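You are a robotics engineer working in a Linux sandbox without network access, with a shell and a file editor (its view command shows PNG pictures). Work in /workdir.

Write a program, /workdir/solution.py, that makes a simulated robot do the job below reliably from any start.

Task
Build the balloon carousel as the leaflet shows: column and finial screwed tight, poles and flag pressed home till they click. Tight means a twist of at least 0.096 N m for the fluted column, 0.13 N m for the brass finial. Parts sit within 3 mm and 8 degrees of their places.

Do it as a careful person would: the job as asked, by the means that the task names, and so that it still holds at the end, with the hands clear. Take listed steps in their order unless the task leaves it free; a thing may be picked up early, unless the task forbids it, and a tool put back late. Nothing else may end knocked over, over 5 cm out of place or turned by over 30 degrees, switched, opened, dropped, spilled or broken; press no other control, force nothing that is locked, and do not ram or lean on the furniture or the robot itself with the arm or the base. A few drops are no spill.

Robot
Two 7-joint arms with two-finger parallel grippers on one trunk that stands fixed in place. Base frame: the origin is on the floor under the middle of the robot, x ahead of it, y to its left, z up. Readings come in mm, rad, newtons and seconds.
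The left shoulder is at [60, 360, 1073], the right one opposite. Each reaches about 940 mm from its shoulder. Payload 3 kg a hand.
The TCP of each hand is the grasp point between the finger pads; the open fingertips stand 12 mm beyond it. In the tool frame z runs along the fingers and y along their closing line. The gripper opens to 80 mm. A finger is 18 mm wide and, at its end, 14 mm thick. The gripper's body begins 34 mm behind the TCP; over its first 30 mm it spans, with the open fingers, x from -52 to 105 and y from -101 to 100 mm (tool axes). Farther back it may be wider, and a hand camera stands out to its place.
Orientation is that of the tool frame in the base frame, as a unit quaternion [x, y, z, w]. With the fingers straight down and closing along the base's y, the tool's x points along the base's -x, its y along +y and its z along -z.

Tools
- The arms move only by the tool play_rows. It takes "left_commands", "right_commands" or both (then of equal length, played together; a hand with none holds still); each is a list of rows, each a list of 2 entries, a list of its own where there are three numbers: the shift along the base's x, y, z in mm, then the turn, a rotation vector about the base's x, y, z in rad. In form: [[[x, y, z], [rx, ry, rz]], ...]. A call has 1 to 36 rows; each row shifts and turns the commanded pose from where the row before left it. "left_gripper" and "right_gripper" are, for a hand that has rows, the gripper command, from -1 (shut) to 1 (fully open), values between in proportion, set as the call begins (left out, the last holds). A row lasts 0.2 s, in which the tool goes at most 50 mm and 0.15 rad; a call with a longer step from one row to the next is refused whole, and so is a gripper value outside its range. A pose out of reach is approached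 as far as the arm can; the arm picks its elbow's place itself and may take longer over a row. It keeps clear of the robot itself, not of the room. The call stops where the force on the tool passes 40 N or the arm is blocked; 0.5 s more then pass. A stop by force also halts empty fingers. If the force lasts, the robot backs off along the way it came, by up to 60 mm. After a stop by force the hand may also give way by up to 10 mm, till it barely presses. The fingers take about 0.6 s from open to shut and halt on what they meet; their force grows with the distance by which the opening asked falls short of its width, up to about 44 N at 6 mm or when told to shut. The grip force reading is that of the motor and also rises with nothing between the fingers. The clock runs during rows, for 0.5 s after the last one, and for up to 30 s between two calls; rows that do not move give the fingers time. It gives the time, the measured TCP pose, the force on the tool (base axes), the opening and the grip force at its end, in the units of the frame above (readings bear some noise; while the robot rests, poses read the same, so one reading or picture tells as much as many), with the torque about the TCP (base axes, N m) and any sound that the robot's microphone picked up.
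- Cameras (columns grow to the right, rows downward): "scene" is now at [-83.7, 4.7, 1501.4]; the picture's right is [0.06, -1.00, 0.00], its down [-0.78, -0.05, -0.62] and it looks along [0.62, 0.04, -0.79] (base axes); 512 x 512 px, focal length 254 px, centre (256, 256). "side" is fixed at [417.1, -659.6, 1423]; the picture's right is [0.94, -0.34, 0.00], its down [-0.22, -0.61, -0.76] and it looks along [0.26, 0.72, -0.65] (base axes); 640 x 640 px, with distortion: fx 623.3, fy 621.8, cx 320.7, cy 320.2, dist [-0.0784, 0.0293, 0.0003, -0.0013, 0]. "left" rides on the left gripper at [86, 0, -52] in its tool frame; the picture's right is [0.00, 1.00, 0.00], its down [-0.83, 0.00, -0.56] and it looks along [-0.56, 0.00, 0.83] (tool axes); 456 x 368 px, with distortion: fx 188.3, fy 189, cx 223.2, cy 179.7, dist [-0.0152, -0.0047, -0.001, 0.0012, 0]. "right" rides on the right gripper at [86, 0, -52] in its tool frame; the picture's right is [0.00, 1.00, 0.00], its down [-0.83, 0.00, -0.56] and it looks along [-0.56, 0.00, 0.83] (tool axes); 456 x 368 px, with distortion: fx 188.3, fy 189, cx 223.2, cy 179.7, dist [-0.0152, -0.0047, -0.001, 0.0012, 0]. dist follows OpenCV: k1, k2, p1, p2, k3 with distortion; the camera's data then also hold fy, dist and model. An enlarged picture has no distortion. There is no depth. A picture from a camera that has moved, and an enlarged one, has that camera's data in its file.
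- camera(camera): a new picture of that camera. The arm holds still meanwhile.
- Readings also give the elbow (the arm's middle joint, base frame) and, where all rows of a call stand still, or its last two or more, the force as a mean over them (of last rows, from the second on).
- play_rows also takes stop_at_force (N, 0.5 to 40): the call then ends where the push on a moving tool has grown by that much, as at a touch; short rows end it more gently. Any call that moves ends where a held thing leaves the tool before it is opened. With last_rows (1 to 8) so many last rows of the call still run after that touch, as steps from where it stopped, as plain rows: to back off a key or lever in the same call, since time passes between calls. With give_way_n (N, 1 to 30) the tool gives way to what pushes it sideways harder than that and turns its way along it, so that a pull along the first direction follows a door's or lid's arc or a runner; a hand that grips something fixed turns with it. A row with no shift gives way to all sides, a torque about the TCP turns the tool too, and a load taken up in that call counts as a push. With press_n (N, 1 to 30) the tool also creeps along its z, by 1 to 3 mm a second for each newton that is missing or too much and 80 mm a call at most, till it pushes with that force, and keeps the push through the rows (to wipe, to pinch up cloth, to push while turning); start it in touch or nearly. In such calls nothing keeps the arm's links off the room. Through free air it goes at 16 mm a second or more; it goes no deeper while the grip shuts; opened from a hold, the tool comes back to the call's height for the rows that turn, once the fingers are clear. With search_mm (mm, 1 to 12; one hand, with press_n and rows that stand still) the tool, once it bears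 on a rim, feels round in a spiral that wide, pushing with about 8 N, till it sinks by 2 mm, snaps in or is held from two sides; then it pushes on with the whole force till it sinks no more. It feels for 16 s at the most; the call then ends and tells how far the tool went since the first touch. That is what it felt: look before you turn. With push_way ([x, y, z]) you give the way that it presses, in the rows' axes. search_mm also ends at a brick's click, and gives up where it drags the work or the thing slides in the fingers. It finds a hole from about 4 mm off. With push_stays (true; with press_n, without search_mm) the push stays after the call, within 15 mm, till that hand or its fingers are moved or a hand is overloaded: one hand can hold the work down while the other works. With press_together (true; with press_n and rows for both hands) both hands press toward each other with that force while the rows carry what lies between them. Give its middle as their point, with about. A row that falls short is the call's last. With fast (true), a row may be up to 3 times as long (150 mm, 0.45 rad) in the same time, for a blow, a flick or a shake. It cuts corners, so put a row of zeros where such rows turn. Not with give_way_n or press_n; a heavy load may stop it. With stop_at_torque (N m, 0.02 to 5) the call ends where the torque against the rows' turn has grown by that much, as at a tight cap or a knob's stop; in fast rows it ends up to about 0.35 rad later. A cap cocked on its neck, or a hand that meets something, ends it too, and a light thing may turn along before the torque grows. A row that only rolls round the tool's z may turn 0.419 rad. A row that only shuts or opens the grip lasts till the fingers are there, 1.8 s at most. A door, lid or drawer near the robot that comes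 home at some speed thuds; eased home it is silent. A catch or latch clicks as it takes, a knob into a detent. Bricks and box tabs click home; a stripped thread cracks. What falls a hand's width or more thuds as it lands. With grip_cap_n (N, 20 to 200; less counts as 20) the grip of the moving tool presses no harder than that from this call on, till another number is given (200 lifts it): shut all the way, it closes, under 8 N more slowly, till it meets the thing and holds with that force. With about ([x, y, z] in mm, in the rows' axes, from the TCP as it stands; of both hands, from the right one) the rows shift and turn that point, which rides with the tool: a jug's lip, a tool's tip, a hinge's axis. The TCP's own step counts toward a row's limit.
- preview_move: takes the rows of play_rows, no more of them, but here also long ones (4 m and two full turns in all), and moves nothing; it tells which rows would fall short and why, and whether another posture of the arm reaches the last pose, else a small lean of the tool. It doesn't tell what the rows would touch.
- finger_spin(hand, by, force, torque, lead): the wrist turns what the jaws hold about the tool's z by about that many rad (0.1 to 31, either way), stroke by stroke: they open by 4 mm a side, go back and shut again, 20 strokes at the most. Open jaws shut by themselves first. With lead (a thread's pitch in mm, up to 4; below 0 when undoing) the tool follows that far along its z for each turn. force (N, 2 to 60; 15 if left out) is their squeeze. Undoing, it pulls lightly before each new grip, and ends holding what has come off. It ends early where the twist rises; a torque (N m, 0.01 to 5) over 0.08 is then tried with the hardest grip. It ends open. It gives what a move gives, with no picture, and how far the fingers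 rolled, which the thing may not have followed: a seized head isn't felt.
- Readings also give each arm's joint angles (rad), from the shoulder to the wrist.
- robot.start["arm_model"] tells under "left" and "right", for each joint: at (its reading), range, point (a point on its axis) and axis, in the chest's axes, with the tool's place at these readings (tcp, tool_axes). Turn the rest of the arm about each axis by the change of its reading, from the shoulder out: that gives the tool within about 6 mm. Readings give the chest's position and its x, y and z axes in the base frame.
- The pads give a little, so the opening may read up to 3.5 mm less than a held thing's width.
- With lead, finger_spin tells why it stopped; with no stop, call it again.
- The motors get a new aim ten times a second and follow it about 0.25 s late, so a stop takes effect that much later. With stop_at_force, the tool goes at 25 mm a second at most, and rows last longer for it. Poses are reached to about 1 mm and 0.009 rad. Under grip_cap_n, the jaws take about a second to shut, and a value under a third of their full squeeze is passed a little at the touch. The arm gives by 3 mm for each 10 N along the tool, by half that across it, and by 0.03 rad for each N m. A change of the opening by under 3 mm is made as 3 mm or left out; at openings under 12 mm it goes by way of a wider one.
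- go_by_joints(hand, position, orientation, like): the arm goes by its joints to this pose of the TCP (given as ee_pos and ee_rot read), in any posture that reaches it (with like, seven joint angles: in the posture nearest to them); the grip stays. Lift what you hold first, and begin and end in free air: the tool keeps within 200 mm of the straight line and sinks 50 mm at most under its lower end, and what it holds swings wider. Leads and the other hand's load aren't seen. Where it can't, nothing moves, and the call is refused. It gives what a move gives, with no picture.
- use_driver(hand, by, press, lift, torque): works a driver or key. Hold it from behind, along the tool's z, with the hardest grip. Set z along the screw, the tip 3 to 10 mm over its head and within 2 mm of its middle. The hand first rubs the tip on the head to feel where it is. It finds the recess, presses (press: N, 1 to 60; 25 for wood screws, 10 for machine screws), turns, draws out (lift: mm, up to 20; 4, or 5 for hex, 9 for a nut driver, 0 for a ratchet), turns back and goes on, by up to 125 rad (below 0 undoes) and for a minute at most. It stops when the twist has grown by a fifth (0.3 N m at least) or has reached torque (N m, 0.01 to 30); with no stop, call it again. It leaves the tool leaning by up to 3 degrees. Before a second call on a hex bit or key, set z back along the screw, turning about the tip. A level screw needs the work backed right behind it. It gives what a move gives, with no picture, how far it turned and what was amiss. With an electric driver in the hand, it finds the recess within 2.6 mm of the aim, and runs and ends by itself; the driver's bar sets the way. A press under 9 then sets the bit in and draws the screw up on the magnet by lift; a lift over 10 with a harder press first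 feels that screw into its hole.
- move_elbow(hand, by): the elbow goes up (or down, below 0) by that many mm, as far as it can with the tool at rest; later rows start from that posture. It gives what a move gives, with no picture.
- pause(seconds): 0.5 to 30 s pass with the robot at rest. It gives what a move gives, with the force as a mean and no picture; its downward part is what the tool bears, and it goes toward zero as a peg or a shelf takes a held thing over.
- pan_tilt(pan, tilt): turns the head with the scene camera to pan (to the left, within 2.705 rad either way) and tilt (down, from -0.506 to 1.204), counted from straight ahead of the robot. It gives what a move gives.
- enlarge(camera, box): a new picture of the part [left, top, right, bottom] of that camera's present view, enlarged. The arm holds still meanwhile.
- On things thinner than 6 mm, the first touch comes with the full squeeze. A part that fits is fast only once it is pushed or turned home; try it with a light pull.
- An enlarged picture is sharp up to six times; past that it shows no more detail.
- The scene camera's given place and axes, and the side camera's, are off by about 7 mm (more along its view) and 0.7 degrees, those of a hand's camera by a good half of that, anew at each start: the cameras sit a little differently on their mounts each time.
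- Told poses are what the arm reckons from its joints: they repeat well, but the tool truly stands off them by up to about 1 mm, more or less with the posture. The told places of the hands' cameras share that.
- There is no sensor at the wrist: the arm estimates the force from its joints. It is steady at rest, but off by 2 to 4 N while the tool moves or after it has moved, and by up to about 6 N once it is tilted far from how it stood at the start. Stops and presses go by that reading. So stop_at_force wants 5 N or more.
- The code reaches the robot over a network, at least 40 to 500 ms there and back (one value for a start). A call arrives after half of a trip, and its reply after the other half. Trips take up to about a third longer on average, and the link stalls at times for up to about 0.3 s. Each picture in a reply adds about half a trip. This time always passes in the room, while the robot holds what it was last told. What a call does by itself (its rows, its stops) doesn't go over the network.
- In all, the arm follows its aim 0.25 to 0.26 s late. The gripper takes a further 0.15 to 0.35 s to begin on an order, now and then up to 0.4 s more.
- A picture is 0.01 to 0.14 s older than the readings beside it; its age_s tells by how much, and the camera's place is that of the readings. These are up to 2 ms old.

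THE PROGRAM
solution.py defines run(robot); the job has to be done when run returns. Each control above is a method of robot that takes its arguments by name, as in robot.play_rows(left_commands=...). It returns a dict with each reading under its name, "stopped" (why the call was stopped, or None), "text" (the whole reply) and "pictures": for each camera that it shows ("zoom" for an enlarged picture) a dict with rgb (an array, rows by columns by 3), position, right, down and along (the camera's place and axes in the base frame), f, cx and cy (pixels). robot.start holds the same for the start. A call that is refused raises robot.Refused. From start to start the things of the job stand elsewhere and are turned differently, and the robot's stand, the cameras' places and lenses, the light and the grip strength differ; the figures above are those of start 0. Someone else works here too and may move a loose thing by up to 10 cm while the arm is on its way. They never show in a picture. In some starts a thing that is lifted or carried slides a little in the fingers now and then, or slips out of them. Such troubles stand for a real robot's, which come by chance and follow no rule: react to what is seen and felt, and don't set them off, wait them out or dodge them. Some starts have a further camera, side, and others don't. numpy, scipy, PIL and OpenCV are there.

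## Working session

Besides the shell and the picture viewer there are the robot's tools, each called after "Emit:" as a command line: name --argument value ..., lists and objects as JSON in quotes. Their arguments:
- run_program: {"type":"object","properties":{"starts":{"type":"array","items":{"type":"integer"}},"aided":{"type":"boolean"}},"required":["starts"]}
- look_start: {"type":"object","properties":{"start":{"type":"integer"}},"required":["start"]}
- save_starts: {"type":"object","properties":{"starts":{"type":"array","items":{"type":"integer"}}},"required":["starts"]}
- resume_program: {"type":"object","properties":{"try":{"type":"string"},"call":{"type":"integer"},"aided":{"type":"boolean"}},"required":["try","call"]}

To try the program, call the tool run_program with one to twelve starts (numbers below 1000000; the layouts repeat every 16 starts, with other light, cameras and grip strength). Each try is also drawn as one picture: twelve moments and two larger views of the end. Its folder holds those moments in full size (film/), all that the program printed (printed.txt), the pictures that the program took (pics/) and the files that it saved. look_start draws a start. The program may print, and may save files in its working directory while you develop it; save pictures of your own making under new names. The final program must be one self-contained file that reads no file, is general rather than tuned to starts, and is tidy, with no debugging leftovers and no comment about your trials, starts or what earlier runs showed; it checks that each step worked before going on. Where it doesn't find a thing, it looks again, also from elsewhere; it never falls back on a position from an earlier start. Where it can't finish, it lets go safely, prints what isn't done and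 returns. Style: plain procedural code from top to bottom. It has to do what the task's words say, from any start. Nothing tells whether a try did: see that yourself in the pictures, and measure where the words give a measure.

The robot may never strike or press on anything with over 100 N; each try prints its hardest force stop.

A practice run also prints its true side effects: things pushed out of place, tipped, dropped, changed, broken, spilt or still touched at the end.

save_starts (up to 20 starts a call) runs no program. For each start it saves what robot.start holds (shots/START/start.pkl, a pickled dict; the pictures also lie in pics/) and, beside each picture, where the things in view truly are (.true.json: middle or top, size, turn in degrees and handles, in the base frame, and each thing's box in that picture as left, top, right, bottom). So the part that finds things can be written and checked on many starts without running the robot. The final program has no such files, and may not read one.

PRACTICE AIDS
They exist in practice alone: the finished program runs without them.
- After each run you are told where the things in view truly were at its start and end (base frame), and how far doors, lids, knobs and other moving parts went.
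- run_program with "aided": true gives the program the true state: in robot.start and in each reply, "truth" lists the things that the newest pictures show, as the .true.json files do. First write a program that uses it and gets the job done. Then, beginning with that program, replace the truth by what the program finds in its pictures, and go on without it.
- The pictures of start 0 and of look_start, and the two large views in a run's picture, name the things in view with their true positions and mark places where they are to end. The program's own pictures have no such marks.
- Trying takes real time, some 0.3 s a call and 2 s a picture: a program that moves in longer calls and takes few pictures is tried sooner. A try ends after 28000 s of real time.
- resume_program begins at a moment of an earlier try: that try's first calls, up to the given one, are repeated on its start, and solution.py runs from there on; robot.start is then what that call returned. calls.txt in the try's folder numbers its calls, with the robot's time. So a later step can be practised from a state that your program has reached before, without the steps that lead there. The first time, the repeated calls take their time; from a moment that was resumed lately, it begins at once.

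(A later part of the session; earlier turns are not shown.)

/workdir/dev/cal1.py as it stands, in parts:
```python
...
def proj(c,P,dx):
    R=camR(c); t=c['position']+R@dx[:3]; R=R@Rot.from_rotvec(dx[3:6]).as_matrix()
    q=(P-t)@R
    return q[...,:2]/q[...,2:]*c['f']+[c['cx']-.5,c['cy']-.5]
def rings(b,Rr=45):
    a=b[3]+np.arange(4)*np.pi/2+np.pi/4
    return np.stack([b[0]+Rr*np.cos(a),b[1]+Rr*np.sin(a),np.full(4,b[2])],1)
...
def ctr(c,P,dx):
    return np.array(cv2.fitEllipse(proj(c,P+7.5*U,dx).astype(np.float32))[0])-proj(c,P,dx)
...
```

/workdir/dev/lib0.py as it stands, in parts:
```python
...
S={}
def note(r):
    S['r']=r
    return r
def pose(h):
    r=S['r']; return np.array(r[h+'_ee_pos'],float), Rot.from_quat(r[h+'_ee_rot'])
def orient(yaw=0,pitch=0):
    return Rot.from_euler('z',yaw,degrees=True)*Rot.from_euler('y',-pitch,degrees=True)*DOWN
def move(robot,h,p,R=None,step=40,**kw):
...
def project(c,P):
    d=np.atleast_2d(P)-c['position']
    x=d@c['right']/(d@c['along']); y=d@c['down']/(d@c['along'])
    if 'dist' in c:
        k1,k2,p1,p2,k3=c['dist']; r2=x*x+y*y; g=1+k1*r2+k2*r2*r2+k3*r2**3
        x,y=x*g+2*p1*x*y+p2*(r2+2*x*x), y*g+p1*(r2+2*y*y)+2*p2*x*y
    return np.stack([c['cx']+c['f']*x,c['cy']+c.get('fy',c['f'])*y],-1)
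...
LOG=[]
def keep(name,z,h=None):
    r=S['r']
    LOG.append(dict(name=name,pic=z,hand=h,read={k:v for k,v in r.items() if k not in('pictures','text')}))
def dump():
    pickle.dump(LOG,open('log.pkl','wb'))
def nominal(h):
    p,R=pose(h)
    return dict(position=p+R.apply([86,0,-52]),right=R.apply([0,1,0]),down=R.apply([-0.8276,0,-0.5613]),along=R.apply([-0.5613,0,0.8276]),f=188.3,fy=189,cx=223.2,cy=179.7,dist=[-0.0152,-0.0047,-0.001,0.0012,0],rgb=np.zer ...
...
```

View /tmp/m1.png

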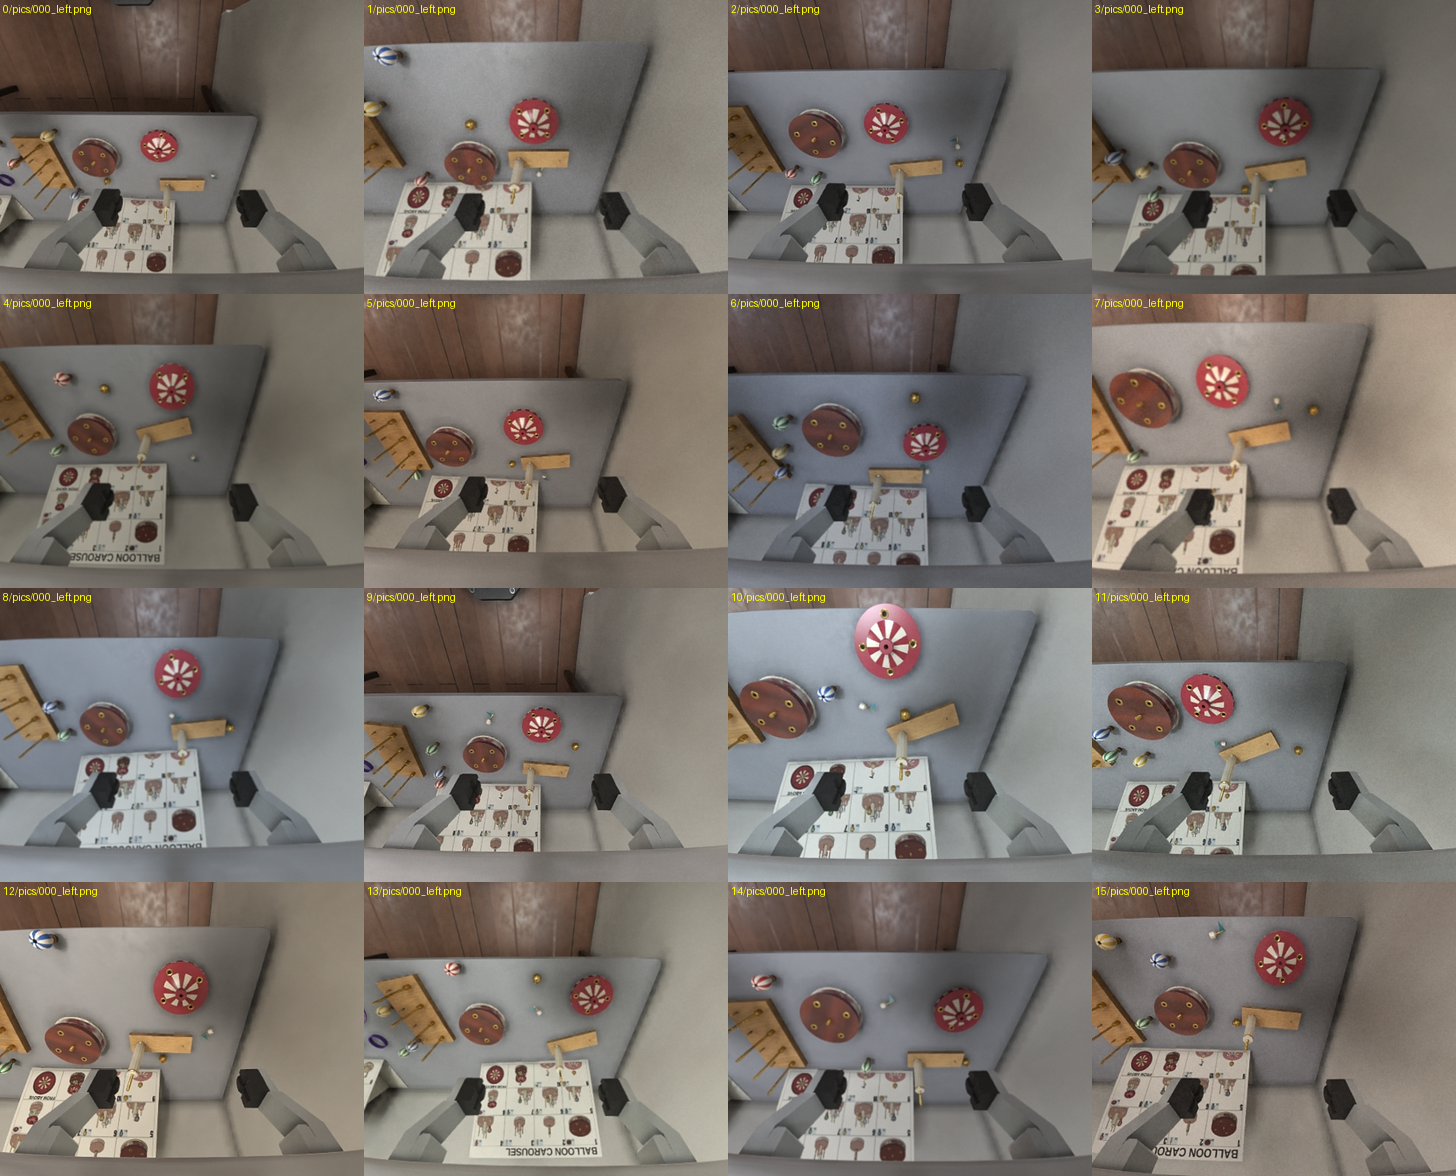

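```bash
cd /workdir; cat > /tmp/b.py <<'E'
import sys; sys.argv=['x','runs/004_start0']
exec(open('dev/cal1.py').read().split("for h in ('left','right'):")[0])
np.set_printoptions(suppress=True,linewidth=200)
MOUNT=np.array([[0,-0.8269,-0.5623],[1,0,0],[0,-0.5623,0.8269]])
def alt(e,mode):
    h=e['hand'];d=e['read'];c=dict(e['pic'])
    R=Rot.from_quat(d[h+'_ee_rot']).as_matrix(); p=np.array(d[h+'_ee_pos'])
    if 'p' in mode: c['position']=p+R@[86.3,0,-52]
    if 'r' in mode:
        c['right'],c['down'],c['along']=(R@MOUNT).T
    return c
for mode in ('','p','r','pr'):
  for h in ('left','right'):
    O=[o for o in obs if o[0]['hand']==h]
    cor=[ctr(o[0]['pic'],rings(b0)[o[1]],np.zeros(6)) for o in O]
    cs=[alt(o[0],mode) for o in O]
    def f(x):
        return np.concatenate([(proj(c,rings(x[6:10],46)[o[1]],x[:6])+cc-o[2])*240/o[0]['pic']['f'] for c,o,cc in zip(cs,O,cor)])
    s=least_squares(f,np.r_[np.zeros(6),b0],x_scale=[1,1,1,.005,.005,.005,1,1,1,.01])
    print(mode,h,s.x[:3].round(2),np.degrees(s.x[3:6]).round(2),s.x[6:9].round(2),np.degrees(s.x[9]).round(2),'rms mm',s.fun.std().round(3))
d0=pickle.load(open('shots/0/start.pkl','rb'))
def fk(h,q):
    m=d0['arm_model'][h]; R=np.eye(3); t=np.array([0,0,0.])
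    for j in range(7):
        a=np.array(m['axis'][j]); a/=np.linalg.norm(a); p=np.array(m['point'][j])
        Rj=Rot.from_rotvec(a*(q[j]-m['at'][j])).as_matrix()
        t=R@(p-Rj@p)+t; R=R@Rj
    return R@m['tcp']+t+d0['chest position'],R@np.array(m['tool_axes']).T
for e in L:
    h=e['hand'];d=e['read'];c=e['pic']
    p,R=fk(h,d[h+'_joint angles'])
    print(h,(d[h+'_ee_pos']-p).round(1),(c['position']-p-R@[86.3,0,-52]).round(1),(Rot.from_quat(d[h+'_ee_rot'])*Rot.from_matrix(R).inv()).as_rotvec().round(4))
E
python3 /tmp/b.py
```

```text
ring r 7.35
 left [-1.6   0.3  -1.15] [ 0.08  0.28 -0.39] [712.96 -11.98 762.64] -6.43 rms mm 0.163
 right [-2.41 -0.77 -7.5 ] [-0.01 -0.13  0.33] [712.66 -11.38 762.4 ] -6.68 rms mm 0.219
p left [-3.03  1.08 -1.17] [ 0.34  0.57 -0.69] [713.02 -11.38 761.79] -6.04 rms mm 0.27
p right [-0.3   0.31 -8.28] [ 0.14 -0.57  0.77] [712.83 -11.86 763.65] -7.25 rms mm 0.385
r left [-0.26 -1.83 -0.24] [-0.31 -0.06 -0.04] [712.91 -11.7  761.83] -6.91 rms mm 0.351
r right [-3.38 -0.1  -8.27] [-0.01  0.06  0.05] [712.93 -11.14 763.42] -6.27 rms mm 0.419
pr left [-1.67 -1.09 -0.25] [-0.05  0.21 -0.33] [712.97 -11.1  760.96] -6.54 rms mm 0.363
pr right [-1.27  0.93 -9.02] [ 0.13 -0.37  0.49] [713.09 -11.62 764.64] -6.84 rms mm 0.458
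left [0.5 0.9 0.1] [0.6 0.2 0.3] [ 0.0014 -0.0006  0.0009]
left [ 0.8  0.8 -0.6] [0.4 0.7 0.4] [-0.0007  0.0001  0.0014]
left [ 0.1 -0.7 -0.3] [-0.3 -0.6  0.4] [-0.0018 -0.0006  0.    ]
left [-0.1 -1.   0.3] [-0.3 -1.6  0.4] [-0.0012  0.0006 -0.0018]
left [ 0.1 -0.4 -0.1] [ 0.3 -0.8  0.2] [-0.0006  0.0006 -0.0005]
left [ 0.6  0.7 -0.3] [ 0.5  0.6 -0.1] [0.0009 0.0005 0.0015]
left [ 0.  -0.4  0.1] [-0.6 -1.1  1.1] [ 0.0003 -0.0007  0.0005]
left [0.7 0.5 0.6] [ 0.1 -0.8  1.1] [-0.0027 -0.0014  0.0016]
left [-0.4 -0.6 -0.6] [-0.5 -1.5  0. ] [ 0.0002  0.0004 -0.0027]
right [-0.3 -0.6 -0.7] [-0.9 -0.4 -1.5] [-0.0009  0.0001 -0.0005]
right [-0.3 -0.1 -0.3] [-0.7  0.8 -0.9] [-0.0008  0.0007 -0.0008]
right [-0.5  0.4 -1.1] [-1.   1.2 -1.2] [-0.0005  0.0007  0.0013]
right [ 0.3 -0.5 -0.1] [-0.1 -0.5 -1.5] [ 0.001  -0.0002 -0.0009]
right [-0.1 -0.5 -0.3] [-0.3 -0.5 -1.2] [-0.0006 -0.     -0.0017]
right [ 0.3 -0.4  0.3] [0.2 0.5 0.4] [-0.0004  0.0008 -0.0005]
right [ 0.4 -0.8 -0.6] [ 0.2 -0.3 -0.7] [-0.0013 -0.     -0.0008]
right [ 0.  -0.4 -0. ] [-0.2  0.1 -0.4] [-0.0002  0.0005 -0.0009]
right [-0.5  0.1 -1. ] [-1.   1.1 -1.1] [-0.001   0.0015  0.0008]
```

```bash
cd /workdir; cat > dev/kin0.py <<'E'
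import numpy as np
from scipy.spatial.transform import Rotation
ARM={}
def turn(v):
    v=np.asarray(v,float)
    return Rotation.from_rotvec(v.reshape(-1,3)).as_matrix().reshape(v.shape[:-1]+(3,3))
def rotvec(R):
    return Rotation.from_matrix(R.reshape(-1,3,3)).as_rotvec().reshape(R.shape[:-2]+(3,))
def load(start):
    for h in ('left','right'):
        m=start['arm_model'][h]; ch=np.array(start['chest position'])
        ax=np.array(m['axis']); ax/=np.linalg.norm(ax,axis=1)[:,None]
        ARM[h]=dict(at=np.array(m['at']),range=np.array(m['range']),point=np.array(m['point'])+ch,axis=ax,tcp=m['tcp']+ch,R=Rotation.from_matrix(np.array(m['tool_axes']).T).as_matrix())
def fk(h,q):
    a=ARM[h]; n=len(q); R=np.tile(np.eye(3),(n,1,1)); t=np.zeros((n,3)); pts=[];axs=[]
    for j in range(7):
        p=R@a['point'][j]+t; pts.append(p); axs.append(R@a['axis'][j])
        R=R@turn(np.outer(q[:,j]-a['at'][j],a['axis'][j])); t=p-R@a['point'][j]
    return R@a['tcp']+t,R@a['R'],np.stack(pts,1),np.stack(axs,1)
def ik(h,P,R,q,steps=30):
    lo,hi=ARM[h]['range'].T; q=q.copy()
    for i in range(steps):
        p,Q,pts,axs=fk(h,q)
        e=np.concatenate([(P-p)/300,rotvec(R@Q.transpose(0,2,1))],1)
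        J=np.concatenate([np.cross(axs,p[:,None]-pts)/300,axs],2); J[:,2]=0
        d=(J@np.linalg.solve(J.transpose(0,2,1)@J+1e-3*np.eye(6),e[...,None]))[...,0]
        d/=np.maximum(1,np.abs(d[:,:6]).max(1)/0.4)[:,None]
        q+=d; q[:,:6]=np.clip(q[:,:6],lo[:6],hi[:6]); q[:,3]=np.maximum(q[:,3],0.5)
    mid=(lo[6]+hi[6])/2
    q[:,6]=(q[:,6]-mid+np.pi)%(2*np.pi)-np.pi+mid
    return q,(np.abs(e).max(1)<2e-3)&(q[:,6]>lo[6])&(q[:,6]<hi[6])
def one(h,p,R,q3):
    q,ok=ik(h,np.array([p],float),R.as_matrix()[None],np.array([[0.3,0.5,q3,1.7,0,1,0.]]))
    assert ok[0],(h,p,q)
    return q[0]
E
cat dev/lib0.py dev/kin0.py > solution.py; cat >> solution.py <<'E'
def gbj(robot,h,p,R,q3):
    q=one(h,p,R,q3); t0=S['r']['time']; q0=np.array(S['r'][h+'_joint angles'])
    try:
        r=note(robot.go_by_joints(hand=h,position=list(map(float,p)),orientation=R.as_quat().tolist(),like=q.tolist()))
    except robot.Refused as e:
        print('refused',e); return
    a,A=pose(h)
    print('gbj',h,p,'dq',np.abs(q-q0).max().round(2),'dt',round(r['time']-t0,2),'err',(a-p).round(1),(A*R.inv()).as_rotvec().round(3),'q',q.round(2),r[h+'_joint angles'],r[h+'_elbow'],r['stopped'])
    return r
def run(robot):
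    note(robot.start); load(robot.start)
    r=gbj(robot,'right',[400,-380,1100],orient(),0); print(r['text'])
    gbj(robot,'left',[620,230,1050],orient(),0.0)
    gbj(robot,'left',[620,230,1050],orient(),-0.6)
    for p in ([700,200,1000],[720,100,1000],[720,0,1000],[720,0,920],[720,0,1000],[620,230,1050]):
        r=move(robot,'left',p,orient()); print(p,r['left_joint angles'],r['left_elbow'])
    gbj(robot,'left',[620,230,1050],orient(),0.6)
    for p in ([700,200,1000],[720,100,1000],[720,0,1000],[720,0,920],[720,0,1000],[620,230,1050]):
        r=move(robot,'left',p,orient()); print(p,r['left_joint angles'],r['left_elbow'])
    gbj(robot,'left',[700,100,1000],orient(-180),0)
    gbj(robot,'left',[700,100,1000],orient(90),0)
    gbj(robot,'left',[820,100,1000],orient(-200,-30),0)
    for y in (-170,-120,-60,0,60):
        r=move(robot,'left',[700,100,1000],orient(y)); print(y,r['left_joint angles'],r['left_elbow'])
    gbj(robot,'left',[700,105,1000],orient(60),r['left_joint angles'][2])
    gbj(robot,'left',[700,105,900],orient(60),r['left_joint angles'][2])
    gbj(robot,'left',[400,280,1100],orient(),0)
    for i in range(4):
        r=note(robot.pause(seconds=0.5)); print(r['time'],r['left_ee_pos'],r['left_ee_rot'])
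    z=robot.enlarge(camera='left',box=[0,0,456,368]); print(z['text'],{k:(v if k!='rgb' else v.shape) for k,v in z['pictures']['zoom'].items()},list(z))
    z=robot.enlarge(camera='left',box=[100,20,200,300]); print({k:(v if k!='rgb' else v.shape) for k,v in z['pictures']['zoom'].items()})
    z=robot.enlarge(camera='left',box=[20,100,400,200]); print({k:(v if k!='rgb' else v.shape) for k,v in z['pictures']['zoom'].items()})
    z=robot.enlarge(camera='left',box=[100,100,200,200]); print({k:(v if k!='rgb' else v.shape) for k,v in z['pictures']['zoom'].items()})
E
```

```text
(no output)
```

Emit:
run_program --starts '[0]' --aided true

```text
start 0: the program ran to its end; ended at 75 s after 35 calls; force stops 0; side effects: none; picture: runs/013_start0/film.png
truly, at the start (base frame, mm): carousel base middle [713.0, -12.0, 747.0], turned -6.0 degrees; little balloon middle [729.0, -295.0, 745.0], turned -24.0 degrees; little balloon middle [895.0, -148.0, 745.0], turned 0.0 degrees; little balloon middle [621.0, -124.0, 745.0], turned 26.0 degrees; little balloon middle [665.0, -334.0, 745.0], turned 12.0 degrees; striped canopy middle [676.0, 195.0, 739.0], turned 123.0 degrees; fluted column middle [853.0, 217.0, 803.0], turned -90.0 degrees; brass pole middle [665.0, -178.0, 788.0], turned -90.0 degrees; brass pole middle [725.0, -178.0, 788.0], turned -90.0 degrees; brass pole middle [785.0, -178.0, 788.0], turned -90.0 degrees; brass pole middle [845.0, -178.0, 788.0], turned -90.0 degrees; brass finial middle [834.0, -14.0, 734.0], turned 165.0 degrees; little flag middle [810.0, 392.0, 726.0], turned 93.0 degrees; carousel parts board middle [755.0, -210.0, 738.0], turned -90.0 degrees; straw hat brim middle [700.0, -480.0, 729.0], turned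 -78.0 degrees
truly, at the end (base frame, mm): carousel base middle [713.0, -12.0, 747.0], turned -6.0 degrees; little balloon middle [729.0, -295.0, 745.0], turned -24.0 degrees; little balloon middle [895.0, -148.0, 745.0], turned 0.0 degrees; little balloon middle [621.0, -124.0, 745.0], turned 26.0 degrees; little balloon middle [665.0, -334.0, 745.0], turned 12.0 degrees; striped canopy middle [676.0, 195.0, 739.0], turned 123.0 degrees; fluted column middle [853.0, 217.0, 803.0], turned -90.0 degrees; brass pole middle [665.0, -178.0, 788.0], turned -90.0 degrees; brass pole middle [725.0, -178.0, 788.0], turned -90.0 degrees; brass pole middle [785.0, -178.0, 788.0], turned -90.0 degrees; brass pole middle [845.0, -178.0, 788.0], turned -90.0 degrees; brass finial middle [834.0, -14.0, 734.0], turned 165.0 degrees; little flag middle [810.0, 392.0, 726.0], turned 93.0 degrees
8] [0.269, 0.651, 0.073, 1.496, -0.056, 0.476, -3.135] [306.1, 286.0, 1275.2] None
-170 [0.421, 0.497, -0.04, 1.555, 0.016, 1.087, -2.588] [265.1, 272.0, 1310.8]
-120 [0.534, 0.506, -0.185, 1.55, 0.105, 1.089, -1.763] [261.2, 258.8, 1310.2]
-60 [0.675, 0.525, -0.358, 1.548, 0.201, 1.103, -0.78] [253.9, 242.1, 1307.8]
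0 [0.78, 0.553, -0.494, 1.541, 0.284, 1.121, 0.222] [248.9, 228.0, 1304.0]
60 [0.918, 0.602, -0.674, 1.538, 0.4, 1.143, 1.211] [242.0, 206.9, 1296.9]
gbj left [700, 105, 1000] dq 0.01 dt 1.2 err [ 0.  -0.1  0.6] [-0.002 -0.001  0.   ] q [ 0.91  0.6  -0.67  1.55  0.4   1.14  1.2 ] [0.915, 0.595, -0.675, 1.546, 0.398, 1.14, 1.203] [242.1, 209.0, 1299.0] None
gbj left [700, 105, 900] dq 0.16 dt 1.3 err [0.5 0.  0.3] [-0.003  0.001  0.   ] q [ 0.93  0.74 -0.67  1.61  0.53  0.98  1.13] [0.944, 0.756, -0.698, 1.606, 0.559, 0.99, 1.112] [257.1, 178.1, 1260.1] None
gbj left [400, 280, 1100] dq 1.41 dt 3.4 err [ 0.2  0.4 -0.3] [0.004 0.002 0.   ] q [ 0.23 -0.65  0.    2.61 -0.    1.19  0.23] [0.223, -0.649, 0.007, 2.606, 0.002, 1.187, 0.227] [-62.0, 387.0, 1375.1] None
68.4 [400.2, 280.0, 1099.8] [0.0, 1.0, 0.001, -0.001]
69.8 [400.2, 280.0, 1099.8] [0.0, 1.0, 0.001, -0.001]
71.2 [400.2, 280.0, 1099.8] [0.0, 1.0, 0.001, -0.001]
72.6 [400.2, 280.0, 1099.8] [0.0, 1.0, 0.001, -0.001]
0.91 times; it has an f, cx and cy of its own {'position': array([ 313.6,  279.1, 1152.2]), 'right': array([9.0e-04, 1.0e+00, 1.5e-03]), 'down': array([ 0.8288, -0.0016,  0.5597]), 'along': array([ 5.597e-01,  8.000e-04, -8.288e-01]), 'f': 171.6, 'cx': 224.0, 'cy': 180.9, 'age_s': 0.128, 'rgb': (373, 456, 3)} ['stopped', 'text', '0.91 times; it has an f, cx and cy of its own', 'truth', 'pictures']
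{'position': array([ 313.6,  279.1, 1152.2]), 'right': array([9.0e-04, 1.0e+00, 1.5e-03]), 'down': array([ 0.8287, -0.0016,  0.5597]), 'along': array([ 5.597e-01,  8.000e-04, -8.287e-01]), 'f': 245.8, 'cx': 325.7, 'cy': 212.6, 'age_s': 0.109, 'rgb': (373, 456, 3)}
{'position': array([ 313.6,  279.1, 1152.2]), 'right': array([9.0e-04, 1.0e+00, 1.5e-03]), 'down': array([ 0.8288, -0.0016,  0.5597]), 'along': array([ 5.597e-01,  8.000e-04, -8.288e-01]), 'f': 219.8, 'cx': 245.8, 'cy': 221.6, 'age_s': 0.11, 'rgb': (373, 456, 3)}
{'position': array([ 313.6,  279.1, 1152.2]), 'right': array([9.0e-04, 1.0e+00, 1.5e-03]), 'down': array([ 0.8287, -0.0016,  0.5597]), 'along': array([ 5.597e-01,  8.000e-04, -8.287e-01]), 'f': 696.0, 'cx': 501.6, 'cy': 296.7, 'age_s': 0.11, 'rgb': (373, 456, 3)}
```

```bash
cd /workdir; head -42 runs/013_start0/printed.txt | cut -c1-260; cat runs/013_start0/calls.txt | head -20
```

```text
gbj right [400, -380, 1100] dq 0.56 dt 1.9 err [-0.3 -0.6  0. ] [ 0.    -0.004  0.004] q [-0.06 -0.68  0.    2.63 -0.    1.2  -0.06] [-0.054, -0.684, -0.005, 2.628, -0.003, 1.194, -0.061] [-76.0, -353.1, 1370.1] None
time: 1.9
left_ee_pos: [481.9, 255.2, 1068.2]
left_ee_rot: [0.0, 1.0, 0.0, 0.0]
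left_force: [0.7, 0.0, -0.2]
left_ft_torque: [-0.12, 0.13, 0.12]
left_opening: 80.1
left_grip_force: 0.0
left_joint angles: [0.103, -0.339, 0.133, 2.438, 0.051, 1.042, 0.202]
left_elbow: [31.0, 351.9, 1397.8]
right_ee_pos: [399.7, -380.6, 1100.0]
right_ee_rot: [-0.002, 1.0, 0.0, 0.002]
right_force: [1.1, 0.8, 0.8]
right_ft_torque: [0.04, 0.12, 0.22]
right_opening: 80.1
right_grip_force: 0.1
right_joint angles: [-0.054, -0.684, -0.005, 2.628, -0.003, 1.194, -0.061]
right_elbow: [-76.0, -353.1, 1370.1]
chest position: [-0.1, 0.0, 1073.1]
chest axes: [[1.0, -0.0002, 0.0], [0.0002, 1.0, 0.0], [0.0, 0.0, 1.0]]
head pan, tilt: [0.059, 0.904]
gbj left [620, 230, 1050] dq 0.44 dt 1.8 err [-0.1 -0.3  0.1] [0.    0.004 0.   ] q [ 0.23  0.1   0.    2.   -0.    1.04  0.23] [0.094, 0.103, 0.14, 1.995, -0.016, 1.049, 0.239] [172.1, 338.1, 1379.1] None
gbj left [620, 230, 1050] dq 0.74 dt 2.3 err [-0.2 -0.4 -0.3] [-0.002  0.002  0.   ] q [ 0.81  0.12 -0.6   2.    0.08  1.04  0.17] [0.777, 0.119, -0.567, 1.998, 0.077, 1.045, 0.175] [166.8, 317.0, 1379.1] None
[700, 200, 1000] [0.679, 0.45, -0.504, 1.696, 0.243, 1.058, 0.094] [243.0, 263.9, 1326.0]
[720, 100, 1000] [0.735, 0.614, -0.471, 1.44, 0.286, 1.155, 0.223] [265.0, 225.0, 1289.1]
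[720, 0, 1000] [0.759, 0.771, -0.408, 1.161, 0.295, 1.264, 0.37] [282.0, 195.1, 1246.9]
[720, 0, 920] [0.775, 0.853, -0.412, 1.234, 0.346, 1.121, 0.34] [289.0, 181.9, 1223.9]
[720, 0, 1000] [0.768, 0.777, -0.422, 1.155, 0.3, 1.271, 0.36] [281.0, 192.9, 1246.0]
[620, 230, 1050] [0.764, 0.119, -0.555, 1.997, 0.077, 1.049, 0.175] [167.0, 317.1, 1377.8]
gbj left [620, 230, 1050] dq 1.16 dt 3.1 err [ 0.3  0.4 -0.2] [-0.004  0.004  0.002] q [-0.35  0.12  0.6   2.   -0.08  1.04  0.28] [-0.353, 0.124, 0.599, 1.995, -0.075, 1.049, 0.281] [175.9, 353.1, 1378.1] None
[700, 200, 1000] [-0.248, 0.464, 0.578, 1.698, -0.288, 1.063, 0.421] [267.9, 365.8, 1324.1]
[720, 100, 1000] [-0.04, 0.632, 0.552, 1.44, -0.349, 1.166, 0.56] [305.1, 327.1, 1286.0]
[720, 0, 1000] [0.171, 0.799, 0.52, 1.148, -0.38, 1.285, 0.667] [325.1, 272.1, 1242.0]
[720, 0, 920] [0.154, 0.878, 0.525, 1.234, -0.438, 1.138, 0.702] [339.2, 274.9, 1220.0]
[720, 0, 1000] [0.164, 0.806, 0.539, 1.145, -0.389, 1.288, 0.67] [327.0, 273.1, 1240.0]
[620, 230, 1050] [-0.321, 0.115, 0.565, 2.002, -0.073, 1.042, 0.276] [173.9, 350.9, 1378.9]
gbj left [700, 100, 1000] dq 3.03 dt 5.2 err [ 0.1 -0.1 -0.4] [-0.004  0.004  0.006] q [ 0.39  0.5   0.    1.55 -0.    1.09 -2.76] [0.389, 0.501, -0.005, 1.548, 0.009, 1.093, -2.758] [268.0, 275.1, 1310.1] None
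gbj left [700, 100, 1000] dq 4.71 dt 7.4 err [ 0.4 -0.3 -0.2] [ 0.001 -0.001  0.   ] q [ 0.39  0.5   0.    1.55 -0.    1.09  1.96] [0.398, 0.501, -0.014, 1.548, 0.005, 1.091, 1.955] [267.1, 274.0, 1311.1] None
gbj left [820, 100, 1000] dq 5.13 dt 8.0 err [-0.2 -0.1 -0.3] [ 0.001  0.001 -0.003] q [ 0.33  0.65  0.    1.5   0.02  0.47 -3.18] [0.269, 0.651, 0.073, 1.496, -0.056, 0.476, -3.135] [306.1, 286.0, 1275.2] None
-170 [0.421, 0.497, -0.04, 1.555, 0.016, 1.087, -2.588] [265.1, 272.0, 1310.8]
-120 [0.534, 0.506, -0.185, 1.55, 0.105, 1.089, -1.763] [261.2, 258.8, 1310.2]
-60 [0.675, 0.525, -0.358, 1.548, 0.201, 1.103, -0.78] [253.9, 242.1, 1307.8]
1 1.9 s go_by_joints
2 3.7 s go_by_joints
3 6.0 s go_by_joints
4 7.5 s play_rows
5 8.9 s play_rows
6 10.4 s play_rows
7 12.1 s play_rows
8 13.6 s play_rows
9 15.9 s play_rows
10 19.0 s go_by_joints
11 20.5 s play_rows
12 22.1 s play_rows
13 23.5 s play_rows
14 25.0 s play_rows
15 26.3 s play_rows
16 28.6 s play_rows
17 33.8 s go_by_joints
18 41.2 s go_by_joints
19 49.2 s go_by_joints
20 51.3 s play_rows
```

```bash
cd /workdir; cat dev/lib0.py dev/kin0.py > solution.py; cat >> solution.py <<'E'
def gbj(robot,h,p,R,q3):
    q=one(h,p,R,q3)
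    return note(robot.go_by_joints(hand=h,position=list(map(float,p)),orientation=R.as_quat().tolist(),like=q.tolist()))
TR={}
def tile(robot,h,x0,x1,y0,y1):
    c=nominal(h); c.pop('dist')
    u=project(c,np.array([[x,y,720] for x in(x0,x1) for y in(y0,y1)]+[[x1-60,(y0+y1)/2,800]]))
    lo=np.clip(u.min(0),0,[456,368]); hi=np.clip(u.max(0),0,[456,368])
    mid=(lo+hi)/2; half=(hi-lo)/2/1.1
    r=robot.enlarge(camera=h,box=[int(v) for v in (*(mid-half),*(mid+half))])
    keep('tile',r['pictures']['zoom'],h)
    for t in r['truth']: TR[(t['name'],tuple(t['centre']))]=t
def run(robot):
    note(robot.start); load(robot.start)
    for t in robot.start['truth']: TR[(t['name'],tuple(t['centre']))]=t
    keep('start',robot.start['pictures']['left'],'left')
    keep('start',robot.start['pictures']['right'],'right')
    gbj(robot,'right',[580,-330,1080],orient(),0)
    tile(robot,'right',500,930,-520,-250); tile(robot,'right',500,930,-300,-30)
    gbj(robot,'left',[580,240,1080],orient(0),-0.6)
    tile(robot,'left',500,930,280,620); tile(robot,'left',500,930,40,330);tile(robot,'left',500,930,-220,80)
    gbj(robot,'right',[400,-380,1100],orient(),0)
    gbj(robot,'left',[640,60,1080],orient(0),-0.3)
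    tile(robot,'left',500,930,150,500); tile(robot,'left',500,930,-80,200); tile(robot,'left',500,930,-350,-50)
    gbj(robot,'left',[400,240,1100],orient(0),-0.3)
    gbj(robot,'right',[620,-130,1080],orient(0),0)
    tile(robot,'right',500,930,-450,-150); tile(robot,'right',500,930,-200,100)
    LOG.append(dict(name='truth',things=list(TR.values()),start={k:v for k,v in robot.start.items() if k!='pictures'}))
    dump()
E
```

```text
(no output)
```

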